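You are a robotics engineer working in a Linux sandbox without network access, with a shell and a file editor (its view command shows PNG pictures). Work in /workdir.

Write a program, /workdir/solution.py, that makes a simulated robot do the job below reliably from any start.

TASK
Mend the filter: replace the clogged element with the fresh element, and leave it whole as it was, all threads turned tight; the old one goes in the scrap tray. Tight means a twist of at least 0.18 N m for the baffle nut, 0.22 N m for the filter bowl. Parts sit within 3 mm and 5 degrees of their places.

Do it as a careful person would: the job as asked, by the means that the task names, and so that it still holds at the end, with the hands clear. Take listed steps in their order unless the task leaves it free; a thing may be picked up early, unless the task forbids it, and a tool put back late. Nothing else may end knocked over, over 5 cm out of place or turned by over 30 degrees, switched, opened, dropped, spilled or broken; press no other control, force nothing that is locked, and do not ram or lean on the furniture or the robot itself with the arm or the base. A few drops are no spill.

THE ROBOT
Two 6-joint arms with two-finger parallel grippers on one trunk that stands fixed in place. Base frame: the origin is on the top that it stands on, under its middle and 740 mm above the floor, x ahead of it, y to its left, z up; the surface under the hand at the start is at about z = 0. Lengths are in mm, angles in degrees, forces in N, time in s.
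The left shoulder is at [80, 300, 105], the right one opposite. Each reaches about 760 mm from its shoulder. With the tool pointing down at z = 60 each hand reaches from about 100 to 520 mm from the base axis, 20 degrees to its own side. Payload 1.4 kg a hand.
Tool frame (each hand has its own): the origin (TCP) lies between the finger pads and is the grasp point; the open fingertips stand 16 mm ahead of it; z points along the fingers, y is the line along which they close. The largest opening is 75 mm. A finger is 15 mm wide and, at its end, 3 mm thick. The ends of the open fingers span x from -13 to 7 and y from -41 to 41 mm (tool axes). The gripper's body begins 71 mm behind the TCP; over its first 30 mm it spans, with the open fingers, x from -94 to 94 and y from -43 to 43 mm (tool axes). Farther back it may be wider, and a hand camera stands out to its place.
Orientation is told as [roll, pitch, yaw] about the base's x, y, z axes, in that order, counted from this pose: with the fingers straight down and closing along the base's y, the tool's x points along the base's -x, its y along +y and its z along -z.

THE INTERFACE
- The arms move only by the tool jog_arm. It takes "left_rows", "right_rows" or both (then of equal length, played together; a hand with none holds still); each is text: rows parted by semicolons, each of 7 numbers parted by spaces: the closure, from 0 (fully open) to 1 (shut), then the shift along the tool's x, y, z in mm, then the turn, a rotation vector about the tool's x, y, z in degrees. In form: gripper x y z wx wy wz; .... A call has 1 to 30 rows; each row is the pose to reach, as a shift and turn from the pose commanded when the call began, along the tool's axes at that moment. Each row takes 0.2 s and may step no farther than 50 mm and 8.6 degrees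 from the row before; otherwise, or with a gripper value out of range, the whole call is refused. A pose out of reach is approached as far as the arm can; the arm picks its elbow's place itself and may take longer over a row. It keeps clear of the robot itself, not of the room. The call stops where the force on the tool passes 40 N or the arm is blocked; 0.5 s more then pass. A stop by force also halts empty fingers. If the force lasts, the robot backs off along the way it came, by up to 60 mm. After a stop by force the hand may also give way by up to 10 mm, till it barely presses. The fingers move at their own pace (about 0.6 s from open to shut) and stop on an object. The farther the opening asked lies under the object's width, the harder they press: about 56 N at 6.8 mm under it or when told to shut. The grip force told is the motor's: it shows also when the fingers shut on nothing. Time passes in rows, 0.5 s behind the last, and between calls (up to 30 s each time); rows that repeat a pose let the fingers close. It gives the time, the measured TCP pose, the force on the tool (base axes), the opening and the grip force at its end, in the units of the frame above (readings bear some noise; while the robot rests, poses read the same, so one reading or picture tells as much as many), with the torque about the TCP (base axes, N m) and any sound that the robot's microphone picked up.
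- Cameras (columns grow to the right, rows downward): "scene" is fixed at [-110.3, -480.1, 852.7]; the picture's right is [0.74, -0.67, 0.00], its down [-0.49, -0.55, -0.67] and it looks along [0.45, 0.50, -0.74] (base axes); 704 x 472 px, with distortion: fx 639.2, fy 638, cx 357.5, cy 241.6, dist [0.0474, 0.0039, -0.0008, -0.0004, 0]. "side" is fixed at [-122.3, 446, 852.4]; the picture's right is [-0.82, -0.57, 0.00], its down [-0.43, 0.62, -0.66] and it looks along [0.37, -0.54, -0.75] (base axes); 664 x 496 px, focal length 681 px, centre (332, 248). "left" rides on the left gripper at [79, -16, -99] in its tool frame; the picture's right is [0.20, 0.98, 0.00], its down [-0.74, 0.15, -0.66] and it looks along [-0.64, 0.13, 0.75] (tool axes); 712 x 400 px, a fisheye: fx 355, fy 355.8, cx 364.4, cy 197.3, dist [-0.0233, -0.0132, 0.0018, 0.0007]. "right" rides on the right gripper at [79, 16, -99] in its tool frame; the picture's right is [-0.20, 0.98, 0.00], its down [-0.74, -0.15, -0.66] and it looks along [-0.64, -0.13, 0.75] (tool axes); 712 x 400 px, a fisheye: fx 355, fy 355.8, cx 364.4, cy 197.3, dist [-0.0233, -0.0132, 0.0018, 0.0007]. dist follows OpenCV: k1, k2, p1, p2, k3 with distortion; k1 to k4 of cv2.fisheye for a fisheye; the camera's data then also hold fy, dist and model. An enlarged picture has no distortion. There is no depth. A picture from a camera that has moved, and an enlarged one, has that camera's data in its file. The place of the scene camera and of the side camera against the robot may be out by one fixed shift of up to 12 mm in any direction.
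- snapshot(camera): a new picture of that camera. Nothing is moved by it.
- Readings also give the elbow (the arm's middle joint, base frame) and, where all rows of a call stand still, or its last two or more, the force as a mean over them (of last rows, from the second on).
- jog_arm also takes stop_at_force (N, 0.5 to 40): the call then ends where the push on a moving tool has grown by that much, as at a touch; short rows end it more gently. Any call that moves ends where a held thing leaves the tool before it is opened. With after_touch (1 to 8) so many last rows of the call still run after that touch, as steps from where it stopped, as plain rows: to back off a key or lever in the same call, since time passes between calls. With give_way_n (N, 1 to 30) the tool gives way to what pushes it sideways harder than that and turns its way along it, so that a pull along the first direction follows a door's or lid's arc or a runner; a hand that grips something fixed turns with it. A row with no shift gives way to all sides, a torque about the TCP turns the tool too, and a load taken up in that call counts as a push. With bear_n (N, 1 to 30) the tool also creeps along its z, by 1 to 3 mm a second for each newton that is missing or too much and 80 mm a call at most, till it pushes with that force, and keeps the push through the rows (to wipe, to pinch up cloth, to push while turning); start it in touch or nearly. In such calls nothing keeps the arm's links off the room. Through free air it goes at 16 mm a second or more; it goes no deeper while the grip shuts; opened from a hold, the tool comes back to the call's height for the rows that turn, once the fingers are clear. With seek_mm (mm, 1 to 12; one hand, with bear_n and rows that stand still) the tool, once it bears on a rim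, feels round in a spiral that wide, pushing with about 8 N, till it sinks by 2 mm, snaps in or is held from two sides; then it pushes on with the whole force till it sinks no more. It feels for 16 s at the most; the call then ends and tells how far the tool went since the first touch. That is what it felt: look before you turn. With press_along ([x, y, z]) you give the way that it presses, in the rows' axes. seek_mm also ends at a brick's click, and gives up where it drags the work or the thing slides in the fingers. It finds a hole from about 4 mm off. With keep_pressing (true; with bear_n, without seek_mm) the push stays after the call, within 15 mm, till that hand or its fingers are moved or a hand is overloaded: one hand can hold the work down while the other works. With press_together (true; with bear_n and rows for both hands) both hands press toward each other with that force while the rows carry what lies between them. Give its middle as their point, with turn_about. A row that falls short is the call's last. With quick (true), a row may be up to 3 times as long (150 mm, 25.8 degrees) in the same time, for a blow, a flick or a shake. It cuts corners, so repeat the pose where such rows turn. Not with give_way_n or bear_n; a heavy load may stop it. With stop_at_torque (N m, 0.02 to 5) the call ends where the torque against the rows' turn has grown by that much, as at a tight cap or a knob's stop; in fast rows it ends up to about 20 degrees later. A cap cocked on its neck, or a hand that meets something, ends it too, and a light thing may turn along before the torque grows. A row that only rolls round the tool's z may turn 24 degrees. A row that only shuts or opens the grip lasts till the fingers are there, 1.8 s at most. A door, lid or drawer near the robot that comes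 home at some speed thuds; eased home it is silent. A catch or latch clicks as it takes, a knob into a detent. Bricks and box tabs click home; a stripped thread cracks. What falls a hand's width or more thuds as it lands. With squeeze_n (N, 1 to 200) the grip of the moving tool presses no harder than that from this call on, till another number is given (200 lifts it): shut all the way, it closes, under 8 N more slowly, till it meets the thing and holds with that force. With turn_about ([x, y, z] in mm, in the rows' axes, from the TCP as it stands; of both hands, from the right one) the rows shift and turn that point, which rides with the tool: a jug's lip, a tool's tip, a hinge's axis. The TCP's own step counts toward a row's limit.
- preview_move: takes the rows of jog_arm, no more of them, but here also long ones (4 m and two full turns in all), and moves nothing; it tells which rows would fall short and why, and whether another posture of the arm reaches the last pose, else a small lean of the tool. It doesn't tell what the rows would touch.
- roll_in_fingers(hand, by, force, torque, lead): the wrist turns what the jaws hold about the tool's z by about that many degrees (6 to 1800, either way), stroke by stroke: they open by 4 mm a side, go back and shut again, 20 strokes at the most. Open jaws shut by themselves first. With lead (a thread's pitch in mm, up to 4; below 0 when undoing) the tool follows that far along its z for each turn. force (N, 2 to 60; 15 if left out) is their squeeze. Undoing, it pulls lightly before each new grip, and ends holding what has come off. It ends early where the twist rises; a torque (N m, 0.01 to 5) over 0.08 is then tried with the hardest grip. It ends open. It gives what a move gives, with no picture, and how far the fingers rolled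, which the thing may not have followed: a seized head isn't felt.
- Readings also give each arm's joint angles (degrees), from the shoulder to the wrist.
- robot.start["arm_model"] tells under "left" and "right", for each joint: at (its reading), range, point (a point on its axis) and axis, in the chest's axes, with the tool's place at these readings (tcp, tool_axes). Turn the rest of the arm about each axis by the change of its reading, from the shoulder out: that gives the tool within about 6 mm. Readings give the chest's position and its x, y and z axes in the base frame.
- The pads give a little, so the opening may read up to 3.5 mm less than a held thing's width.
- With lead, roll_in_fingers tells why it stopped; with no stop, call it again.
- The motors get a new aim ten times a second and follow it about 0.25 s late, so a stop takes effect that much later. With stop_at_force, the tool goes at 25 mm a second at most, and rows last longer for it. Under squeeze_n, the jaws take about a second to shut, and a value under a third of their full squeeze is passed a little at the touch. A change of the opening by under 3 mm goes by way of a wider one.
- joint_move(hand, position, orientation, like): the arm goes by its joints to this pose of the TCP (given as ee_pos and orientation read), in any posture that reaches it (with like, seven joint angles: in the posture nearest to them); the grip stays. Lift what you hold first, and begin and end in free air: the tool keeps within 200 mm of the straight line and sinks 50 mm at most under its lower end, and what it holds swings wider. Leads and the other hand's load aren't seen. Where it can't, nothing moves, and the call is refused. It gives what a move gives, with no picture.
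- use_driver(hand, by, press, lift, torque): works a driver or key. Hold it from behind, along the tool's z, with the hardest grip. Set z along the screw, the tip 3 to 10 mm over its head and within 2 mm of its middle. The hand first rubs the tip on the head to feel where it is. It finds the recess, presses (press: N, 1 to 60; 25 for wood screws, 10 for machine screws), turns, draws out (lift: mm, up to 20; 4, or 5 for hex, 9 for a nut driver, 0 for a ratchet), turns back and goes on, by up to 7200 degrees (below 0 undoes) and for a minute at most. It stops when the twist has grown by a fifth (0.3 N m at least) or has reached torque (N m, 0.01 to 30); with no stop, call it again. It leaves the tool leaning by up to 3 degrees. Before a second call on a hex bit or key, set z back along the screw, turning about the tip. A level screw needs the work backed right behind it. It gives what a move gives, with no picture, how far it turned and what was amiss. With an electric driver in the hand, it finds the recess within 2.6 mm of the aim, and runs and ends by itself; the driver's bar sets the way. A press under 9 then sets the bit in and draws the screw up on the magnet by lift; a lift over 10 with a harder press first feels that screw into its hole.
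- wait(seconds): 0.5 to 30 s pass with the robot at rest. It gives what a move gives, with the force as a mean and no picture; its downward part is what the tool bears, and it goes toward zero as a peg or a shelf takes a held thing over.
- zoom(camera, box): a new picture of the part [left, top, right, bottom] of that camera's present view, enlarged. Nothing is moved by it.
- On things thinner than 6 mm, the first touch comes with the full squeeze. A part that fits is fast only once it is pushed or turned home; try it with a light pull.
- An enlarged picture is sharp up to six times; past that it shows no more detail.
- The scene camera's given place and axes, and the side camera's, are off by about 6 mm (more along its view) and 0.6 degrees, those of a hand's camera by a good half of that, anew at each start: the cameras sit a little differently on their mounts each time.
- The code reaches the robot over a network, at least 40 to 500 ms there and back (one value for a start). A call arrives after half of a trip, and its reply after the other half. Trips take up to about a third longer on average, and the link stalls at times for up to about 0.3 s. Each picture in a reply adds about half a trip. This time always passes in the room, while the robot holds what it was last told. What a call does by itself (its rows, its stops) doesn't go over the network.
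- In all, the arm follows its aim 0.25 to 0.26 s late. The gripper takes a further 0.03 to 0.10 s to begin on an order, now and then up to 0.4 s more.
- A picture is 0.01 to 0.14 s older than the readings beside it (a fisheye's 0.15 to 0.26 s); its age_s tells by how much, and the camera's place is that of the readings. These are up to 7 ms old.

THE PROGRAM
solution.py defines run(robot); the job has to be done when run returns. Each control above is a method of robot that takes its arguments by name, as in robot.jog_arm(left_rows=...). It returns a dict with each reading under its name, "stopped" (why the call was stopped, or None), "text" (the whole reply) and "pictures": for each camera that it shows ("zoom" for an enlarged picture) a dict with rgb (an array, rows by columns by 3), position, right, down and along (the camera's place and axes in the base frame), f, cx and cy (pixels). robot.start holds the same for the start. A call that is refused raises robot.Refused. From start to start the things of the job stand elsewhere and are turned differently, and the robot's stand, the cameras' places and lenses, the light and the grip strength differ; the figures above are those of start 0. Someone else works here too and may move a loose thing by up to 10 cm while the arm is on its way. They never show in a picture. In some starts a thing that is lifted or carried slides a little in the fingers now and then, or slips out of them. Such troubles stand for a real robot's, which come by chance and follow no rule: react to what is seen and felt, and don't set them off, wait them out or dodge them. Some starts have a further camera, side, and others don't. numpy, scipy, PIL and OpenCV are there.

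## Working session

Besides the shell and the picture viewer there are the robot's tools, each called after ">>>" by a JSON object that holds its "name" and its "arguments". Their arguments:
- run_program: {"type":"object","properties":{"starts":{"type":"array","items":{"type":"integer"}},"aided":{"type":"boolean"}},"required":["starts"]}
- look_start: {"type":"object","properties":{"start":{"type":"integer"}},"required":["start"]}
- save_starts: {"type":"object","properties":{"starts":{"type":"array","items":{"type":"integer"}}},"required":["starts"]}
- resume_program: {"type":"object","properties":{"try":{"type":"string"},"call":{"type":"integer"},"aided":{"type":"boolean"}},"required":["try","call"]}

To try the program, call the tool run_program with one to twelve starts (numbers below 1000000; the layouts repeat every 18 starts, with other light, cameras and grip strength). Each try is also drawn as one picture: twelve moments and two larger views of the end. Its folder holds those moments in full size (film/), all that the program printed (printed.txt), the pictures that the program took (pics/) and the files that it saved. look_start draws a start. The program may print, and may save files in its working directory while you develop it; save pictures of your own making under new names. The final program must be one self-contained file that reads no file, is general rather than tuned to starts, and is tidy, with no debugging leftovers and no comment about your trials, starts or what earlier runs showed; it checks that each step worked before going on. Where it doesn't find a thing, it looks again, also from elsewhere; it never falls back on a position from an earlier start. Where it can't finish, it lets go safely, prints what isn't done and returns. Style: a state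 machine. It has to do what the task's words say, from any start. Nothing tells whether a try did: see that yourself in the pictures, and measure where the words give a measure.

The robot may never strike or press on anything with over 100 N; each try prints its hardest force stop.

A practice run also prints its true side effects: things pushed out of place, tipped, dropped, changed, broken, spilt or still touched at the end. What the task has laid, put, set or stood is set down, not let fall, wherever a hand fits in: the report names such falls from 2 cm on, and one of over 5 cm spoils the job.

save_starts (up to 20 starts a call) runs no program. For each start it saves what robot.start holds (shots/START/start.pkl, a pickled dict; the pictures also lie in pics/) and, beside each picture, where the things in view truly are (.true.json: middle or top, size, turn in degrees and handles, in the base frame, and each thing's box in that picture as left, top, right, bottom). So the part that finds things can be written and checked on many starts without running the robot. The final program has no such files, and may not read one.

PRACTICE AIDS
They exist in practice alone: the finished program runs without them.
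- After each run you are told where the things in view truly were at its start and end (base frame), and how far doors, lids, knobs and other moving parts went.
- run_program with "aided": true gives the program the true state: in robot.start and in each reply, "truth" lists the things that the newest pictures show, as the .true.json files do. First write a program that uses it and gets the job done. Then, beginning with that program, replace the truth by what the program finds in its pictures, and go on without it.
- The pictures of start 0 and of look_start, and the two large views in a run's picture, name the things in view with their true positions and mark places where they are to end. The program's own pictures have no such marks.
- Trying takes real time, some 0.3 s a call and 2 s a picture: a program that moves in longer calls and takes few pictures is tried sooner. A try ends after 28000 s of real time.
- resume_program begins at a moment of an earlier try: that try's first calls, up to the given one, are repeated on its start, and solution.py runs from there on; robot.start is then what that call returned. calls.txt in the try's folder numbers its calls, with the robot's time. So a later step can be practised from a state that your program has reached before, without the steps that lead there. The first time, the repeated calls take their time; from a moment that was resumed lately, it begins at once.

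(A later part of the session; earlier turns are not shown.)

```bash
cd /workdir/dev; cat src/04*.py; 
```

```text
# ---------------------------------------------------------------- arms

class Chain:
    """The kinematics of one arm as its joint readings tell them."""

    def __init__(self, model, chest):
        self.moving = [i for i, axis in enumerate(model["axis"]) if any(axis)]
        self.home = np.array(model["at"], float)[self.moving]
        self.limits = np.array(model["range"], float)[self.moving]
        self.points = apply(chest, model["point"])[self.moving]
        self.axes = unit(np.array(model["axis"], float)[self.moving]) @ chest[:3, :3].T
        self.tool = chest @ pose(model["tcp"], Rotation.from_matrix(np.array(model["tool_axes"]).T).as_matrix())
        self.base = self.points[0] * [1, 1, 0]

    def forward(self, angles):
        """For rows of joint angles: the tool poses, the joints' places and the tool's Jacobians."""
        link = np.eye(4)
        points, axes = [], []
        for point, axis, angle in zip(self.points, self.axes, (angles - self.home).T):
            link = link @ pose(point, rotation(np.outer(angle, axis))) @ pose(-point)
            points.append(link[:, :3, :3] @ point + link[:, :3, 3])
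            axes.append(link[:, :3, :3] @ axis)
        tools, points, axes = link @ self.tool, np.stack(points, 1), np.stack(axes, 1)
        shifts = np.radians(np.cross(axes, tools[:, None, :3, 3] - points))
        return tools, points, np.concatenate([shifts, axes], 2).swapaxes(1, 2)

    def inverse(self, tools):
        """Joint angles for tool poses, and which of the poses they do reach."""
        angles = np.tile(self.home, (len(tools), 1))
        swing = bearing(tools[:, :3, 3] - self.base)
        angles[:, 0] = swing * np.sign(self.axes[0, 2])
        angles[:, -1] = wrapped(yaw_of(tools) - swing) * np.sign(self.axes[-1, 2])
        for _ in range(14):
            now, _, jacobian = self.forward(angles)
            error = difference(tools, now)
            if np.abs(error).max() < 0.01:
                break
            transposed = jacobian.swapaxes(1, 2)
            step = np.linalg.solve(transposed @ jacobian + 1e-3 * np.eye(6), transposed @ error[..., None])[..., 0]
            angles += step / np.maximum(1, np.abs(step).max(1, keepdims=True) / 25)
        return angles, np.abs(error).max(1) < 0.5


ERROR_SPREAD = spread_of(*[2.5] * 6, 15, 15, 6, *[0.7] * 3, *[0.2] * 3)
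PLAY = slice(9, 15)
GIVE = 2.1  # how far the arm yields to each newton of an upward push


def finger_thickness(z):
    return 3 + 0.29 * (14 - z)


def finger_back(z):
    return -5 - 0.85 * (FINGERTIP - z)


def finger_distance(points, opening):
    """Roughly the signed distance of points, in tool axes, from the two wedge-shaped fingers."""
    x, y, z = points[..., 0], np.abs(points[..., 1]) - opening / 2, points[..., 2]
    return np.maximum.reduce([x - 7, z - FINGERTIP, 0.76 * (finger_back(z) - x), -y, y - finger_thickness(z)])


def finger_edges(opening):
    edges = []
    for side in (1, -1):
        def at(x, out, z):
            return [x, side * (opening / 2 + out), z]
        edges += [line(at(-7.6, 0.1, 13), at(-35.7, 1.2, -20), Z - X, DARK, 1.5),
                  line(at(7, 3.1, 13), at(7, 7.2, -10), side * Y, DARK, 1.0),
                  line(at(7, 9.4, -16), at(7, 17.7, -36), side * Y, DARK, 1.5),
                  line(at(6.5, 0.5, 16), at(6.5, 1.7, 16), Z, DARK, 0.3),
                  line(at(5, 0, 15.4), at(-3, 0, 15.4), Z, DARK, 1.0)]
    return np.concatenate(edges)


def hand_points(opening):
    """Points, in tool axes, all over the fingers, the gripper's body and its camera."""
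    points = [(x, side * (opening / 2 + out), z)
              for z in (16, 6, -6, -20, -36, -54, -71) for side in (1, -1) for out in (0, finger_thickness(z))
              for x in np.linspace(7, finger_back(z), 2 + int((16 - z) / 25))]
    return np.r_[points, grid(np.linspace(-94, 6, 6), span(43, 21.5), [-71]),
                 grid([30, 52, 74, 96], span(43, 21.5), [-76]), grid([-96, 102], span(43, 43), [-100, -130])]


class Hand:
    """One arm with its gripper and camera, moved in true poses.

    Its errors are an offset for each joint, a shift of its base, and some play that changes as
    it moves. They are kept in a Kalman filter, which is fed with pictures of the air filter.
    """

    def __init__(self, robot, side):
        start = robot.start
        self.robot, self.side = robot, side
        self.chain = Chain(start["arm_model"][side], pose(start["chest position"], np.array(start["chest axes"]).T))
        self.errors, self.spread = np.zeros(15), ERROR_SPREAD.copy()
        self.angles = self.chain.home
        self.closure = 0.0
        self.pressed_to = np.inf  # the height that was commanded last, if the tool bears on something above it
        self.load = None   # the part in the fingers
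        self.hold = None   # the tool's pose in that part's frame
        self.read(start)
        self.mount = np.linalg.inv(self.reading) @ camera_frame(start["pictures"][side])
        self.gain = colour_gain(start["pictures"][side])
        self.lens = View(start["pictures"][side], np.eye(4), self.gain)
        inward = -np.sign(self.chain.base[1])
        self.rest = tool_pose(self.chain.base + 200 * heading(-45 * inward) + 145 * Z, -45 * inward)
        self.lookouts = [tool_pose(self.chain.base + 200 * heading(5 * inward) + 145 * Z, yaw * inward)
                         for yaw in (100, 60, 15)]

    def read(self, reply):
        axes = Rotation.from_euler("xyz", reply[self.side + "_orientation"], degrees=True).as_matrix()
        self.reading = pose(reply[self.side + "_ee_pos"], axes @ FINGERS_DOWN)
        self.opening = reply[self.side + "_gripper_width"]
        self.twist = reply[self.side + "_moment"][2]
        angles = self.chain.inverse(self.reading[None])[0][0]
        kept = np.exp(-np.linalg.norm(angles - self.angles) / 40)
        self.errors[PLAY] *= kept
        self.spread[PLAY] *= kept
        self.spread[:, PLAY] *= kept
        self.spread[PLAY, PLAY] += (1 - kept ** 2) * ERROR_SPREAD[PLAY, PLAY]
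        self.angles = angles
        self.locate()

    def locate(self):
        tools, _, jacobians = self.chain.forward(self.angles[None] + self.errors[:6])
        self.tool = pose(tools[0, :3, 3] + self.errors[6:9] + self.errors[9:12],
                         rotation(self.errors[12:]) @ tools[0, :3, :3])
        self.sensitivity = np.c_[jacobians[0], np.eye(6)[:, :3], np.eye(6)]
        if self.load:
            self.load.frame = self.tool @ np.linalg.inv(self.hold)

    def tool_spread(self):
        return self.sensitivity @ self.spread @ self.sensitivity.T

    def learn(self, fit):
        """Take in a fit in which a fixed thing seemed displaced about the TCP: in truth the tool is."""
        before = self.tool_spread()
        gain = self.spread @ self.sensitivity.T @ np.linalg.inv(before)
        seen = np.linalg.inv(displacement(fit.change, self.tool[:3, 3])) @ self.tool
        self.spread -= gain @ (before - fit.spread) @ gain.T
        for _ in range(2):
            self.errors += gain @ difference(seen, self.tool)
            self.locate()

    def find_fingers(self, views):
        """Tell from the fingers' outline in some views where the camera really sits on the hand."""
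        edges, fits = finger_edges(self.opening), []
        for view in views:
            tool = view.frame @ np.linalg.inv(self.mount)
            shifts = grid(span(11, 0.7), span(11, 0.7), [0]) @ view.frame[:3, :3].T
            shift = shifts[contrasts(view, moved_edges(tool, edges), pose(shifts), 0.7).argmax()]
            fit = fit_edges(view, lambda frame: moved_edges(frame, edges), tool, spread_of(4, 4, 4, 0.35, 0.35, 0.35),
                            view.eye, np.r_[shift, 0, 0, 0])
            if fit.quality > 0.45:
                fits.append(difference(np.linalg.inv(fit.frame) @ view.frame, self.mount))
        if fits:
            self.mount = displacement(np.median(fits, 0), self.mount[:3, 3]) @ self.mount
        return bool(fits)

    def take(self, part, frame):
        """Note that the fingers hold a part that has this pose."""
        hold = np.linalg.inv(frame) @ self.tool
        self.load, self.hold = part, upright(0 * Z, -yaw_of(hold)) @ hold
        self.locate()

    def finger_distance(self, points):
        return finger_distance((points - self.tool[:3, 3]) @ self.tool[:3, :3], self.opening)

    def solve(self, tools):
        """The joint readings at which the tool truly has these poses, and how far they are from the joints' ends."""
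        plain = pose(tools[:, :3, 3] - self.errors[6:9] - self.errors[9:12],
                     rotation(-self.errors[12:]) @ tools[:, :3, :3])
        angles, reached = self.chain.inverse(plain)
        angles = angles - self.errors[:6]
        margin = np.minimum(angles - self.chain.limits[:, 0], self.chain.limits[:, 1] - angles)
        return angles, np.where(reached, (margin - [5, 5, 20, 2.5, 5, 5]).min(1), -100)

    def joints_at(self, tools):
        angles, slack = self.solve(tools)
        return self.chain.forward(angles + self.errors[:6])[1] + self.errors[6:9], slack

    def azimuth(self, point):
        return bearing(point - self.chain.base)

    def yaw_at(self, tools):
        """The yaw of tool poses, counted on from the way that the arm points."""
        swing = self.azimuth(tools[..., :3, 3])
        return swing + wrapped(yaw_of(tools) - swing)

    @property
    def yaw(self):
        return self.yaw_at(self.tool)

    def within_reach(self, tool):
        """The same pose, leaning away from the shoulder no more than the wrist's range calls for."""
        pivot = (tool @ np.linalg.inv(self.hold) if self.load else tool)[:3, 3]
        turns = np.outer(np.arange(0, 40, 1.5), np.cross(heading(self.azimuth(pivot)), Z))
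        leaning = displacement(np.c_[0 * turns, turns], pivot) @ tool
        slack = np.minimum(self.solve(leaning)[1], self.solve(raised(leaning, 5))[1])
        return leaning[(slack > 0).argmax()]

    def between(self, start, goal, step):
        """Poses along the straight way between two, near enough to each other for one row each."""
        ends = np.array([start, goal])
        yaws = self.yaw_at(ends)
        leans = turn_of(rotation(np.outer(-yaws, Z)) @ ends[:, :3, :3] @ FINGERS_DOWN)
        turn = np.hypot(yaws[1] - yaws[0], np.linalg.norm(leans[1] - leans[0]))
        count = int(np.ceil(max(np.linalg.norm(goal[:3, 3] - start[:3, 3]) / step, turn / 7.7, 1e-3)))
        share = (np.arange(count)[:, None] + 1) / count
        axes = rotation((yaws[0] + share * (yaws[1] - yaws[0])) * Z) @ rotation(leans[0] + share * (leans[1] - leans[0]))
        return pose(start[:3, 3] + share * (goal[:3, 3] - start[:3, 3]), axes @ FINGERS_DOWN)

    def rows_to(self, readings):
        """Shifts and turns from the pose last commanded; the turns go on smoothly past half a turn."""
        commanded = raised(self.reading, min(self.pressed_to - self.reading[2, 3], 0))
        steps = np.linalg.inv(commanded) @ readings
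        turns = turn_of(steps)
        for before, turn in zip(turns, turns[1:]):
            if np.linalg.norm(turn - before) > 180:
                turn -= 360 * unit(turn)
        return np.c_[steps[:, :3, 3], turns]

    def in_words(self, rows):
        text = "; ".join(" ".join(f"{value:.3f}" for value in (self.closure, *row)) for row in rows)
        return {self.side + "_rows": text}

    def preview(self, tools):
        """What the robot says of a way through true poses; it knows where it would meet itself."""
        readings = self.chain.forward(self.solve(tools)[0])[0]
        return self.robot.preview_move(**self.in_words(self.rows_to(readings)))["text"]

    def follow(self, tools, hold=1, **options):
        """Move through true poses, one in each row; gives why the arm stopped, or None."""
        readings = self.chain.forward(self.solve(tools)[0])[0]
        for first in range(0, len(readings), 23):
            rows = self.rows_to(readings[first:first + 23])
            stopped = self.jog(np.r_[rows, np.tile(rows[-1], (hold, 1))], **options)
            if stopped:
                return stopped
        return None

    def jog(self, rows, **options):
        reply = self.robot.jog_arm(**self.in_words(rows), **options)
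        self.read(reply)
        if "bear_n" in options and not reply["stopped"]:
            self.pressed_to = self.reading[2, 3] - GIVE * np.clip(reply[self.side + "_ft_force"][2], 0, 9)
        elif rows.any() or reply["stopped"]:
            self.pressed_to = np.inf
        return reply["stopped"]

    def go(self, goal, step=20.0, **options):
        """Move straight to a true pose."""
        return self.follow(self.between(self.tool, goal, step), **options)

    def settle(self, goal, tolerance):
        """Make up for the joints' friction, which leaves the tool short of its goal."""
        for _ in range(2):
            miss = difference(goal, self.tool)
            if np.linalg.norm(miss[:3]) > tolerance or np.linalg.norm(miss[3:5]) > tolerance:
                self.go(goal)

    def bear(self, force):
        """The options for a move in which the tool keeps pushing straight down."""
        return {"bear_n": force, "press_along": [round(float(v), 3) for v in -self.tool[2, :3]]}

    def open(self, width):
        self.closure, self.load = 1 - min(width / FULL_OPENING, 1), None
        self.jog(np.zeros((1, 6)))

    def close(self, squeeze):
        self.closure = 1.0
        self.jog(np.zeros((1, 6)), squeeze_n=squeeze)

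    def snapshot(self):
        picture = self.robot.snapshot(camera=self.side)["pictures"][self.side]
        return View(picture, self.tool @ self.mount, self.gain)

    def zoom(self, points):
        """An enlarged view of some points, or the whole view where they lie outside it."""
        pixels = self.lens.project(apply(np.linalg.inv(self.tool @ self.mount), points))
        low, high = pixels.min(0) - 8, pixels.max(0) + 8
        excess = np.maximum(high - low - 440, 0) / 2
        low, high = np.maximum(low + excess, 0), np.minimum(high - excess, self.lens.size)
        if (high - low).min() < 20:
            return self.snapshot()
        picture = self.robot.zoom(camera=self.side, box=[int(v) for v in (*low, *high)])["pictures"]["zoom"]
        return View(picture, self.tool @ self.mount, self.gain)
```

```bash
cd /workdir/dev; cat src/05*.py; 
```

```text
# ---------------------------------------------------------------- the scene

LINK_RADIUS = 50.0
GOOD_FIT = 0.55
SURE_FIT = 0.7
CLEAR_FIT = 0.82
ROOMY = 14.0
TILTS = (-35, -25, -15, 0, 7, 14, 21, 28, 35, 42)

# A way for a hand to have a part: the part's pose, and the tool's pose in the part's frame.
Stance = namedtuple("Stance", "merit hand frame hold")


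def excess_tilt(hold):
    """By how much the fingers would lean farther than they can, if the part that they hold were upright."""
    return tilt_of(hold) - np.clip(tilt_of(hold), TILTS[0], TILTS[-1])


def ranked(stances):
    return sorted(stances, key=lambda stance: -stance.merit)


def link_points(joints, tools):
    """Points along the axes of the upper arm, and along those from the elbow to the gripper's body."""
    body = apply(tools, [[-44, 0, -125]])[..., 0, :]
    def along(a, b, count):
        return np.linspace(a, b, count, axis=-2)
    upper = along(joints[..., 1, :], joints[..., 2, :], 7)
    lower = np.concatenate([along(joints[..., 2, :], joints[..., 3, :], 7), along(joints[..., 4, :], body, 3)], -2)
    return upper, lower


def least_gap(a, b):
    return np.linalg.norm(a[..., :, None, :] - b[..., None, :, :], axis=-1).min((-1, -2))


class Scene:
    """What is known of the things on the table; finds them in views and finds ways between them."""

    def __init__(self, hands):
        self.hands = hands
        self.filter, self.tray = make_filter(), make_tray()
        self.bowl, self.nut = make_bowl(), make_nut()
        self.clogged = make_element("clogged element", "brown", DARK, mounted=True)
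        self.fresh = make_element("fresh element", "white", WHITE, mounted=False)
        self.leaflet = Thing("leaflet", [board_distance], leaflet_edges)
        self.ruled_out = defaultdict(list)  # places where a close look did not show a thing
        self.parts = [self.bowl, self.nut, self.clogged, self.fresh]
        self.things = [self.filter, self.tray, self.leaflet, *self.parts,
                       Thing("mast", [cylinder(48, 0, 90), cylinder(28, 0, 800)], frame=pose())]
        self.things += [Thing("shoulder", [cylinder(45, 0, 140), block(38, 102, 0, 6)], frame=pose(hand.chain.base))
                        for hand in hands]

    def distance(self, points, without=()):
        return np.minimum.reduce([thing.distance(points) for thing in self.things
                                  if thing.frame is not None and thing not in without])

    def assembly(self):
        return [self.filter] + [part for part in self.parts if part.mounted]

    def on_axis(self, height):
        return self.filter.frame[:3, 3] + height * Z

    def tray_floor(self):
        return self.tray.frame[:3, 3] * [1, 1, 0] + 4 * Z

    def in_tray(self, part):
        if part.mounted or any(hand.load is part for hand in self.hands):
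            return False
        return (np.abs(apply(np.linalg.inv(self.tray.frame), [part.middle])[0]) < [42, 57, 32]).all()

    def mount(self, part):
        part.mounted, part.frame = True, upright(self.on_axis(part.level))

    # ------------------------------------------------------------ seeing

    def edges_seen(self, view, thing, edges=None):
        """Gives, for a pose of the thing, its edges that nothing known hides in the view."""
        def edges_at(frame):
            inverse = np.linalg.inv(frame)
            def solid(points):
                gaps = [self.distance(points, [thing]), *(hand.finger_distance(points) for hand in self.hands)]
                if thing is not self.bowl:  # the bowl is transparent
                    gaps.append(thing.own_distance(points @ inverse[:3, :3].T + inverse[:3, 3]))
                return np.minimum.reduce(gaps)
            own = (edges or thing.edges)(apply(inverse, [view.eye])[0])
            return unhidden(moved_edges(frame, own), view.eye, solid)
        return edges_at

    def match(self, view, thing, frames, reach, edges=None):
        """Fit a thing that rests on the table in about one of some poses, give or take a reach."""
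        edges_at = self.edges_seen(view, thing, edges)
        step = max(reach / 9, 1.5)
        shifts = grid(span(reach, step), span(reach, step), [0])
        best, start = 0.0, None
        for frame in frames:
            seen = edges_at(frame)
            if len(seen) >= 15:
                scores = contrasts(view, seen, pose(shifts), step) * np.sqrt(len(seen))
                if scores.max() > best:
                    best, start = scores.max(), pose(shifts[scores.argmax()]) @ frame
        if start is None:
            return None
        fit = None
        for nearer in (0, 1, -1):
            guess = np.r_[nearer * 0.03 * (view.eye - start[:3, 3]), 0, 0, 0]
            trial = fit_edges(view, edges_at, start, spread_of(8, 8, 5, 2, 2, 4), start[:3, 3], guess)
            fit = trial if fit is None or trial.count > fit.count else fit
            if not 0.35 < fit.quality < 0.85:
                break
        return fit if fit.quality > GOOD_FIT and fit.count >= 25 else None

    def patches(self, view, thing):
        """Places on the table where a view shows a patch like the thing's that nothing known accounts for."""
        spots = view.blobs(*thing.blob)
        spots = spots[self.distance(spots + 8 * Z, [thing]) > 3]
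        if self.leaflet.frame is not None and len(spots):
            rays = spots[:, None] + unit(view.eye - spots)[:, None] * np.arange(20, 400, 8.0)[:, None]
            spots = spots[self.leaflet.distance(rays).min(1) > -15]
        return [spot for spot in spots if all(np.linalg.norm(spot - other) > 30 for other in self.ruled_out[thing])]

    def identify(self, view, thing, spots, edges=None):
        """The pose of a thing whose patch lies over one of some spots, and the quality of that fit."""
        best, found = 0.0, (None, 0.0)
        for rest in thing.rests:
            frames = thing.resting(rest, rest.level * Z, rest.yaws)
            marks = apply(frames, [thing.blob.height * Z])[:, 0]
            for spot in spots:
                ray = spot + thing.blob.height * Z - view.eye
                shifts = view.eye + ray * (marks[:, 2:] - view.eye[2]) / ray[2] - marks
                fit = self.match(view, thing, pose(shifts) @ frames, thing.blob.radius, edges)
                merit = fit and (fit.quality - 0.08 * bool(rest.slant)) * fit.count ** 0.2
                if fit and merit > best:
                    middle = apply(fit.frame, [thing.height / 2 * Z])[0] * [1, 1, 0] + rest.level * Z
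                    best, found = merit, (thing.resting(rest, middle, yaw_of(fit.frame)), fit.quality)
            if found[1] > CLEAR_FIT:
                break
        return found

    def spot(self, view, thing, least=SURE_FIT, edges=None):
        """Take a thing's place from a view; tells whether the view shows it."""
        frame, quality = self.identify(view, thing, self.patches(view, thing)[:4], edges)
        if quality > least:
            thing.frame = frame
        return quality > least

    def confirm(self, view, thing):
        """Refine a thing's pose from a close view; tells whether it rests about as it was thought to."""
        fit = self.match(view, thing, [thing.frame], 18)
        if not fit:
            return False
        if fit.quality < CLEAR_FIT and len(thing.rests) > 1:
            frame, quality = self.identify(view, thing, self.patches(view, thing)[:1])
            if quality > fit.quality + 0.08 and abs(slant(frame) - slant(thing.frame)) > 45:
                return False
        rest = min(thing.rests, key=lambda rest: abs(rest.slant - slant(thing.frame)))
        yaw = yaw_of(fit.frame if len(rest.yaws) > 1 else thing.frame)
        thing.frame = thing.resting(rest, apply(fit.frame, [thing.height / 2 * Z])[0], yaw)
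        return True

    def level_on_filter(self, view, part):
        """The height at which a view shows a part's foot on the filter's axis, or None."""
        edges_at = self.edges_seen(view, part)
        fits = [fit_edges(view, edges_at, upright(self.on_axis(part.seat + rise)), spread_of(0.7, 0.7, 3, 1, 1, 0.1),
                          self.on_axis(part.seat), reaches=(2.5, 1.6, 1.0, 0.8)) for rise in (0, 4, 8)]
        fit = max(fits, key=lambda fit: fit.quality)
        return fit.frame[2, 3] if fit.quality > GOOD_FIT else None

    def correct(self, hand, view, edges=None):
        """Teach a hand its errors from its view of the filter; tells whether the filter was seen."""
        doubt, tcp = np.sqrt(hand.tool_spread().diagonal()), hand.tool[:3, 3]
        reach = 3 * np.hypot(doubt[:2].max(), np.radians(doubt[3:].max()) * np.linalg.norm(tcp - self.on_axis(0)))
        frames = self.filter.frame @ upright(0 * Z, span(6 if reach > 30 else 0, 6))
        rough = self.match(view, self.filter, frames, np.clip(reach, 7, 54), edges)
        if not rough:
            return False
        guess = difference(rough.frame @ np.linalg.inv(self.filter.frame) @ hand.tool, hand.tool)
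        for leniency in (0.06, 0.08, 0.14):
            fit = fit_edges(view, self.edges_seen(view, self.filter, edges), self.filter.frame, hand.tool_spread(),
                            tcp, guess, (1.2, 0.8))
            if fit.quality > rough.quality - leniency:
                hand.learn(fit)
                view.frame = hand.tool @ hand.mount
                return True
            hand.spread *= 4  # the picture shows that the hand was too sure of itself
        hand.spread /= 64
        return False

    def gauge(self, hand):
        """See how far a hand's load has slid in the fingers; tells whether it was seen."""
        part, axes = hand.load, hand.tool[:3, :3]
        view = hand.zoom(apply(raised(part.frame, np.array([5, -20])), 1.2 * part.skin()).reshape(-1, 3))
        edges_at = self.edges_seen(view, part)
        slides = pose(grid(span(6, 1), [0], np.arange(-4, 32.0)) @ axes.T)
        start = slides[contrasts(view, edges_at(part.frame), slides, 1.0).argmax()] @ part.frame
        both = np.kron(np.eye(2), axes)
        fit = fit_edges(view, edges_at, start, both @ spread_of(1.5, 0.7, 2, 1, 2.5, 0.1) @ both.T,
                        apply(hand.tool, [PAD * Z])[0], reaches=(2.5, 1.6, 1.0, 0.8))
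        if fit.quality > GOOD_FIT:
            hand.take(part, fit.frame)
        return fit.quality > GOOD_FIT

    def find_leaflet(self, views, about, reach, step):
        """Lay the board's outline over all views at once, allowing each camera a little error."""
        axes = span(reach, step), span(1.4 * reach, 1.2 * step), span(reach / 7, step / 2.4)
        trials = grid(*axes)
        frames = about @ upright(trials * [1, 1, 0], trials[:, 2])
        total = 0
        for view in views:
            scores = contrasts(view, moved_edges(about, leaflet_edges()), frames @ np.linalg.inv(about), 0.8 * step)
            scores = scores.reshape([len(axis) for axis in axes])
            total = total + scores + maximum_filter(scores, 3)
        self.leaflet.frame = frames[total.argmax()]

    # ------------------------------------------------------------ keeping clear

    def clearance(self, hand, tools, opening, without=(), working=False):
        """For each tool pose, the least gap between the arm with its load and anything else.

        Where the hand is to work, joints that are near their ends count like a narrow gap.
        """
        joints, slack = hand.joints_at(tools)
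        upper, lower = link_points(joints, tools)
        points = apply(tools, hand_points(opening))
        without = [*without, hand.load]
        gaps = [self.distance(points, without).min(1), points[..., 2].min(1) + 12,
                self.distance(lower, without).min(1) - LINK_RADIUS, least_gap(points[:, -32:], upper) - 32]
        if hand.load:
            gaps.append(self.distance(apply(tools @ np.linalg.inv(hand.hold), hand.load.skin()), without).min(1) + 6)
        for other in self.hands:
            if other is not hand:
                links = np.concatenate([*link_points(other.joints_at(other.rest[None])[0][0], other.rest),
                                        apply(other.rest, [[0, 0, -30], [-50, 0, -70], [60, 0, -95]])])
                gaps += [least_gap(points[:, ::3], links) - LINK_RADIUS, least_gap(lower, links) - 2 * LINK_RADIUS]
        return np.minimum.reduce(gaps + [6 + 2.5 * slack if working else np.where(slack > 0, np.inf, -100)])

    def stances(self, hand, part, hold, foot):
        """The ways in which a hand can stand a part on a spot or take it from there, the roomiest first."""
        on_filter = np.linalg.norm((foot - self.on_axis(0))[:2]) < 15 and foot[2] > 30
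        if on_filter and part.thread:
            low, high, gap = self.stroke(hand, part, hold)
            merit = min((high - low) / 10 - 2, gap) - max(abs(tilt_of(hold)) - 14, 0)
            return [Stance(merit, hand, upright(foot, low if part.mounted else high), hold)] if merit > 0 else []
        frames = upright(foot, hand.azimuth(foot) + span(90, 10))
        merits = self.room(hand, part, frames @ hold, part.clear - part.seat if on_filter else 45,
                           self.assembly() if on_filter else [])
        return ranked(Stance(merit, hand, frame, hold) for merit, frame in zip(merits, frames) if merit > 0)

    def fallen_stances(self, hand, part):
        """The ways in which a hand can grip a fallen part across; the farther it can then right it, the better."""
        waist, lie = apply(part.frame, [part.waist[0] * Z])[0], yaw_of(part.frame)
        yaws = [lie, lie + 180] if slant(part.frame) < 150 else hand.azimuth(waist) + span(90, 30)
        tools = np.array([tool_pose(waist, yaw, tilt) @ pose(-PAD * Z) for yaw, tilt in product(yaws, TILTS)])
        stances = []
        for tool, merit in zip(tools, self.room(hand, part, tools, 45)):
            hold = np.linalg.inv(part.frame) @ tool
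            if merit > 0 and abs(excess_tilt(hold)) < slant(part.frame) - 55:
                stances.append(Stance(min(merit, ROOMY) - 0.3 * (abs(excess_tilt(hold)) - slant(part.frame) + 75),
                                      hand, part.frame, hold))
        return stances

    def room(self, hand, part, tools, rise, without=()):
        """The merits of tool poses at which a hand is to work on a part and from which it is to rise."""
        both = np.concatenate([tools, raised(tools, rise)])
        gaps = self.clearance(hand, both, part.opening, [part, *without], working=True).reshape(2, -1).min(0)
        aside = np.abs(wrapped(yaw_of(tools) - hand.azimuth(tools[:, :3, 3])))
        return np.minimum(gaps, 12 + 0.2 * np.minimum(gaps - 12, 40)) - 0.03 * aside

    def stroke(self, hand, part, hold):
        """The yaws between which a hand can turn a part on the filter and lift it off, and the least gap."""
        yaws = hand.azimuth(self.on_axis(0)) + span(88, 8)
        heights = np.array([part.seat, part.seat + part.thread.length + 4, part.clear])
        tools = upright(self.on_axis(heights[:, None, None]), yaws) @ hold
        gaps = self.clearance(hand, tools.reshape(-1, 4, 4), part.opening, self.assembly(), working=True).reshape(3, -1)
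        options = [(yaws[first], yaws[last], min(gaps[:2, first:last + 1].min(), gaps[2, last] + 6))
                   for first, last in combinations(range(len(yaws)), 2) if last - first > 4]
        return max(options, key=lambda o: (o[1] - o[0]) / 10 + 1.5 * min(o[2], 10) + 10 * min(o[2], 0))

    def route(self, hand, goal, wanted, then):
        """Tool poses that lead up, across and down to a goal, no higher or wider than need be, or None.

        The robot must also be able to go on from the goal through some further poses.
        """
        start = hand.tool
        way = (goal - start)[:3, 3] * [1, 1, 0]
        opening = hand.opening if hand.load else FULL_OPENING * (1 - hand.closure)
        best_cost, best = np.inf, None
        for rise, aside in sorted(product((0, 15, 35, 60, 90), (0, 60, -60, 120, -120)), key=lambda o: o[0] + abs(o[1]) / 2):
            detour = rise + abs(aside) / 2
            if detour >= best_cost:
                break
            level = max(start[2, 3], goal[2, 3]) + rise
            ends = [raised(end, level - end[2, 3]) for end in (start, goal)]
            across = hand.between(*ends, 5.0)
            middle = pose(aside * np.cross(Z, unit(way))) @ across[(len(across) - 1) // 2]
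            corners = [start, *(hand.within_reach(corner) for corner in (ends[0], middle, ends[1])), goal]
            tools = np.concatenate([hand.between(a, b, 18.0) for a, b in zip(corners, corners[1:])
                                    if np.abs(difference(a, b)).max() > 0.5] + [goal[None]])
            gaps = self.clearance(hand, tools, opening)
            allowed = min(3.0, gaps[0] - 2, gaps[-1] - 2)
            cost = detour + 0.5 * (np.maximum(wanted - gaps, 0) ** 2).sum()
            if gaps.min() >= max(allowed, -30) and cost < best_cost:
                every = len(tools) // 22 + 1
                if "fall short" not in hand.preview(np.array([*tools[::every], goal, *then])):
                    best_cost, best = cost, tools
        return best

    def parking(self, hand, hold):
        """Ways for a hand to set its load down on a bare patch of table near the filter."""
        part = hand.load
        spots = grid(np.arange(100, 420, 15.0), span(360, 15), [0])
        reach = np.linalg.norm(spots - hand.chain.base, axis=1)
        low = self.distance(spots + 3 * Z, [part])
        room = self.distance(spots + 30 * Z, [part, self.leaflet])
        merits = (np.minimum(low, 70) + np.minimum(room, 115) - 0.25 * np.linalg.norm(spots - self.on_axis(0), axis=1)
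                  - 0.5 * np.maximum(np.abs(reach - 260) - 50, 0))
        best = [index for index in np.argsort(-merits) if low[index] > part.radius + 20][:90:5]
        return ranked(stance._replace(merit=min(stance.merit, ROOMY) + 0.1 * merits[index]) for index in best
                      for stance in self.stances(hand, part, hold, spots[index])[:3])
```

```bash
cd /workdir/dev; sed -n 1,290p src/06*.py; 
```

```text
# ---------------------------------------------------------------- the job

class State(Enum):
    SURVEY = "find the filter, the scrap tray and the fresh element"
    REMOVE_BOWL = "take the filter bowl off"
    REMOVE_NUT = "take the baffle nut off"
    SCRAP_CLOGGED = "put the clogged element in the scrap tray"
    FIT_FRESH = "put the fresh element in"
    FIT_NUT = "screw the baffle nut on tight"
    FIT_BOWL = "screw the filter bowl on tight"
    DONE = "nothing"


ATTEMPTS = 6
FIRM_SQUEEZE = 50.0
GUARD_FORCE = 20.0
LEEWAY = pose(4 * heading(np.arange(0, 360, 90.0)))
FILTER_BOX = grid([-52, 52], [-78, 78], [0, 20])


def fixed_view(picture):
    return View(picture, camera_frame(picture), colour_gain(picture))


class Job:
    """The state machine. A state that meets a setback is entered again and goes on from where things stand."""

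    def __init__(self, robot):
        self.robot = robot
        self.hands = [Hand(robot, side) for side in ("right", "left")]
        self.scene = Scene(self.hands)
        self.last_grip, self.failures = None, Counter()
        self.dropped_on_filter = None  # a part that was last known to be over the stem
        self.states = {State.SURVEY: self.survey, State.REMOVE_BOWL: self.remove_bowl,
                       State.REMOVE_NUT: self.remove_nut, State.SCRAP_CLOGGED: self.scrap_clogged,
                       State.FIT_FRESH: self.fit_fresh, State.FIT_NUT: self.fit_nut, State.FIT_BOWL: self.fit_bowl}

    def run(self):
        state, setbacks = State.SURVEY, Counter()
        while state is not State.DONE and setbacks[state] < ATTEMPTS:
            try:
                if setbacks[state] and state is not State.SURVEY:
                    self.recover()
                state = self.states[state]()
            except (Setback, self.robot.Refused) as setback:
                setbacks[state] += 1
                self.failures[self.last_grip] += 1
                print(f"Setback in '{state.value}': {setback}")
        self.withdraw()
        left = [s.value for s in list(State)[list(State).index(state):-1]]
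        print("Not done: " + "; ".join(left) if left else "The filter is mended.")

    # ------------------------------------------------------------ the states

    def survey(self):
        scene = self.scene
        if scene.leaflet.frame is None:
            scene.find_leaflet(map(fixed_view, self.robot.start["pictures"].values()), pose(510 * X), 210, 12)
        for hand in self.hands:
            self.rest(hand, 50)
        views = []
        for hand in self.hands:
            views += self.look_round(hand)
            self.calibrate(hand)
        if views:
            scene.find_leaflet(views, scene.leaflet.frame, 42, 6)
        for thing in (scene.tray, scene.fresh):
            if thing.frame is None:
                self.find(thing)
        return State.REMOVE_BOWL

    def remove_bowl(self):
        self.set_aside(self.scene.bowl)
        return State.REMOVE_NUT

    def remove_nut(self):
        self.set_aside(self.scene.nut)
        return State.SCRAP_CLOGGED

    def scrap_clogged(self):
        scene, part = self.scene, self.scene.clogged
        for _ in range(4):
            if scene.in_tray(part):
                return State.FIT_FRESH
            hand = self.fetch(part, scene.tray_floor())
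            stance = self.approach(scene.stances(hand, part, hand.hold, scene.tray_floor()), 60)
            if self.look_at(hand, scene.tray):
                self.set_down(hand, upright(scene.tray_floor(), yaw_of(stance.frame)))
        raise Setback("the clogged element is not in the scrap tray")

    def fit_fresh(self):
        part = self.scene.fresh
        if not part.mounted:
            hand = self.put_on(part)
            self.let_go(hand)
            if not self.sits_on_filter(hand, part):
                self.lose(part)
                raise Setback("the fresh element is not on its seat")
        return State.FIT_NUT

    def fit_nut(self):
        self.screw_on(self.scene.nut)
        return State.FIT_BOWL

    def fit_bowl(self):
        self.screw_on(self.scene.bowl)
        return State.DONE

    def free_hands(self):
        """Open the fingers that carry nothing."""
        for hand in self.hands:
            if hand.closure > 0.9 and (not hand.load or hand.load.mounted):
                self.let_go(hand)

    def recover(self):
        """After a setback, free the hands and find whatever has gone astray."""
        self.free_hands()
        for thing in (self.scene.tray, *self.scene.parts):
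            if thing.frame is None:
                self.find(thing)

    def withdraw(self):
        steps = [partial(self.park, hand) for hand in self.hands if hand.load and not hand.load.mounted]
        for step in (*steps, self.free_hands, *(partial(self.rest, hand) for hand in self.hands)):
            try:
                step()
            except (Setback, self.robot.Refused) as setback:
                print(f"Setback in withdrawing: {setback}")

    # ------------------------------------------------------------ moving

    def holder(self, part):
        return next((hand for hand in self.hands if hand.load is part), None)

    def lose(self, part):
        """Note that a part is no longer where it was."""
        over_stem = np.linalg.norm((part.middle - self.scene.on_axis(0))[:2]) < 60
        part.mounted, part.frame, self.dropped_on_filter = False, None, part if over_stem else None

    def check(self, hand, stopped):
        """Raise a setback if a move was stopped or the load has left the fingers."""
        part = hand.load
        if part and (hand.opening < part.width - 6 or "left the tool" in (stopped or "")):
            hand.load = None
            if not part.mounted:
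                self.lose(part)
            raise Setback(f"the {part.name} has slipped out of the fingers")
        if stopped:
            raise Setback(f"the {hand.side} hand was stopped: {stopped}")

    def move(self, hand, tools, **options):
        """Go through poses in free air, and see that the hand gets to the last one."""
        self.check(hand, hand.follow(tools, **options))
        miss = np.linalg.norm((tools[-1] - hand.tool)[:3, 3])
        if miss > 15:
            raise Setback(f"the {hand.side} hand has stopped {miss:.0f} mm short")

    def travel(self, hand, goal, wanted=16.0, then=()):
        """Bring a hand to a pose round whatever is in the way; tells whether there was a way."""
        goal = hand.within_reach(goal)
        way = self.scene.route(hand, goal, wanted, then)
        if way is not None and np.abs(difference(goal, hand.tool)).max() > 3:
            self.move(hand, way)
        return way is not None

    def rest(self, hand, wanted=30.0):
        if np.abs(difference(hand.rest, hand.tool)).max() < 30 or self.travel(hand, hand.rest, wanted):
            return
        if not any(self.travel(hand, lookout, wanted) for lookout in hand.lookouts) or not self.travel(hand, hand.rest):
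            raise Setback(f"the {hand.side} hand finds no way back")

    def use(self, hand):
        """Send the other hand out of the way."""
        for other in self.hands:
            if other is not hand:
                self.rest(other)

    def approach(self, stances, height, opening=None):
        """Bring a hand over the first of some stances that the robot can get down to; gives that stance."""
        for stance in stances:
            hand, target = stance.hand, stance.frame @ stance.hold
            self.use(hand)
            if "no clear posture" not in hand.preview(target[None]):
                if opening and abs(hand.opening - opening) > 3:
                    hand.open(opening)
                if self.travel(hand, raised(target, height), then=LEEWAY @ target):
                    return stance
        raise Setback("no hand can get there")

    def lift(self, hand, height):
        self.move(hand, hand.between(hand.tool, hand.within_reach(raised(hand.tool, height)), 10))

    # ------------------------------------------------------------ looking

    def look_round(self, hand):
        """From a hand's lookouts, find its fingers, its errors and the things on the table; gives the views."""
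        scene = self.scene
        self.use(hand)
        if not hand.find_fingers([hand.zoom(apply(hand.tool, finger_edges(hand.opening)[:, :3] * 1.1))
                                  for lookout in hand.lookouts[::-1] if self.travel(hand, lookout, 40)]):
            raise Setback(f"the {hand.side} camera does not show the fingers")
        views = []
        for view in self.lookout_views(hand):
            if scene.filter.frame is None:
                if not scene.spot(view, scene.filter, GOOD_FIT, whole_filter_edges):
                    continue
                for part in scene.assembly()[1:]:
                    scene.mount(part)
            if scene.correct(hand, view, whole_filter_edges):
                views.append(view)
            for thing in (scene.tray, scene.fresh):
                if thing.frame is None:
                    scene.spot(view, thing)
        return views

    def lookout_views(self, hand):
        self.use(hand)
        return (hand.snapshot() for lookout in hand.lookouts if self.travel(hand, lookout, 40))

    def look_down_at(self, hand, point, back, aside=0):
        """Bring a hand's camera to look down at a point; tells whether it could."""
        azimuth = hand.azimuth(point)
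        viewpoint = hand.within_reach(tool_pose(point - back * heading(azimuth + aside / 2), azimuth + aside))
        self.use(hand)
        return self.scene.clearance(hand, viewpoint[None], FULL_OPENING)[0] > 20 and self.travel(hand, viewpoint, 30)

    def calibrate(self, hand):
        """Look at the filter closely and from several sides."""
        if self.scene.filter.frame is None:
            raise Setback("the filter is not to be seen")
        seen = [self.look_down_at(hand, self.scene.on_axis(150), back, aside) and self.take_bearings(hand, whole_filter_edges)
                for back, aside in ((130, 0), (85, -50), (85, 50))]
        if not any(seen):
            raise Setback(f"the {hand.side} hand does not see the filter")

    def take_bearings(self, hand, edges=None):
        margin = 1 + np.sqrt(hand.tool_spread().diagonal()[:2].max()) / 15
        return self.scene.correct(hand, hand.zoom(apply(self.scene.filter.frame, FILTER_BOX * margin)), edges)

    def sits_on_filter(self, hand, part):
        """Tell whether a hand that is by the filter sees a part on it."""
        view = hand.zoom(apply(self.scene.filter.frame, np.r_[FILTER_BOX, part.skin() + part.seat * Z]))
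        self.scene.correct(hand, view)
        level = self.scene.level_on_filter(view, part)
        return level is not None and level < part.seat + 12

    def close_view(self, hand, point, size):
        return hand.zoom(point + grid([-size, size], [-size, size], [-20, 30]))

    def look_at(self, hand, thing):
        """Look for a thing where it should be; tells whether it still is there, and finds it if not."""
        scene, place = self.scene, thing.middle
        view = self.close_view(hand, place, 1.5 * thing.blob.radius + 20)
        if scene.confirm(view, thing):
            scene.ruled_out[thing].clear()
            return True
        thing.frame = None
        if not scene.spot(view, thing) and not scene.spot(hand.snapshot(), thing):
            scene.ruled_out[thing].append(place * [1, 1, 0])
            self.find(thing)
        return False

    def wide_views(self):
        for hand in self.hands:
            yield from self.lookout_views(hand)
        for hand in self.hands:
            self.rest(hand)
        for camera in self.robot.start["pictures"].keys() - {"left", "right"}:
            yield fixed_view(self.robot.snapshot(camera=camera)["pictures"][camera])

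    def find(self, thing):
        """Search for a thing: on the filter, in wide views, then closely wherever they show a patch like it."""
        scene, patches = self.scene, []
        if thing is self.dropped_on_filter:
            hand = min(self.hands, key=lambda hand: np.linalg.norm(hand.tool[:3, 3] - scene.on_axis(0)))
            if self.look_down_at(hand, scene.on_axis(160), 70) and self.sits_on_filter(hand, thing):
                thing.backed_off = thing.thread.whole if thing.thread else 0.0
                scene.mount(thing)
                return
        for view in self.wide_views():
            if scene.spot(view, thing):
                return
            patches += enumerate(scene.patches(view, thing)[:3])
        seen = []
        for _, patch in sorted(patches, key=lambda ranked_patch: ranked_patch[0]):
            if len(seen) < 8 and all(np.linalg.norm(patch - other) > 40 for other in seen):
                seen.append(patch)
                for hand in sorted(self.hands, key=lambda hand: abs(np.linalg.norm(patch - hand.chain.base) - 300)):
                    if self.look_down_at(hand, patch + 130 * Z, 60):
                        if scene.spot(self.close_view(hand, patch + 20 * Z, 80), thing, GOOD_FIT + 0.05):
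```

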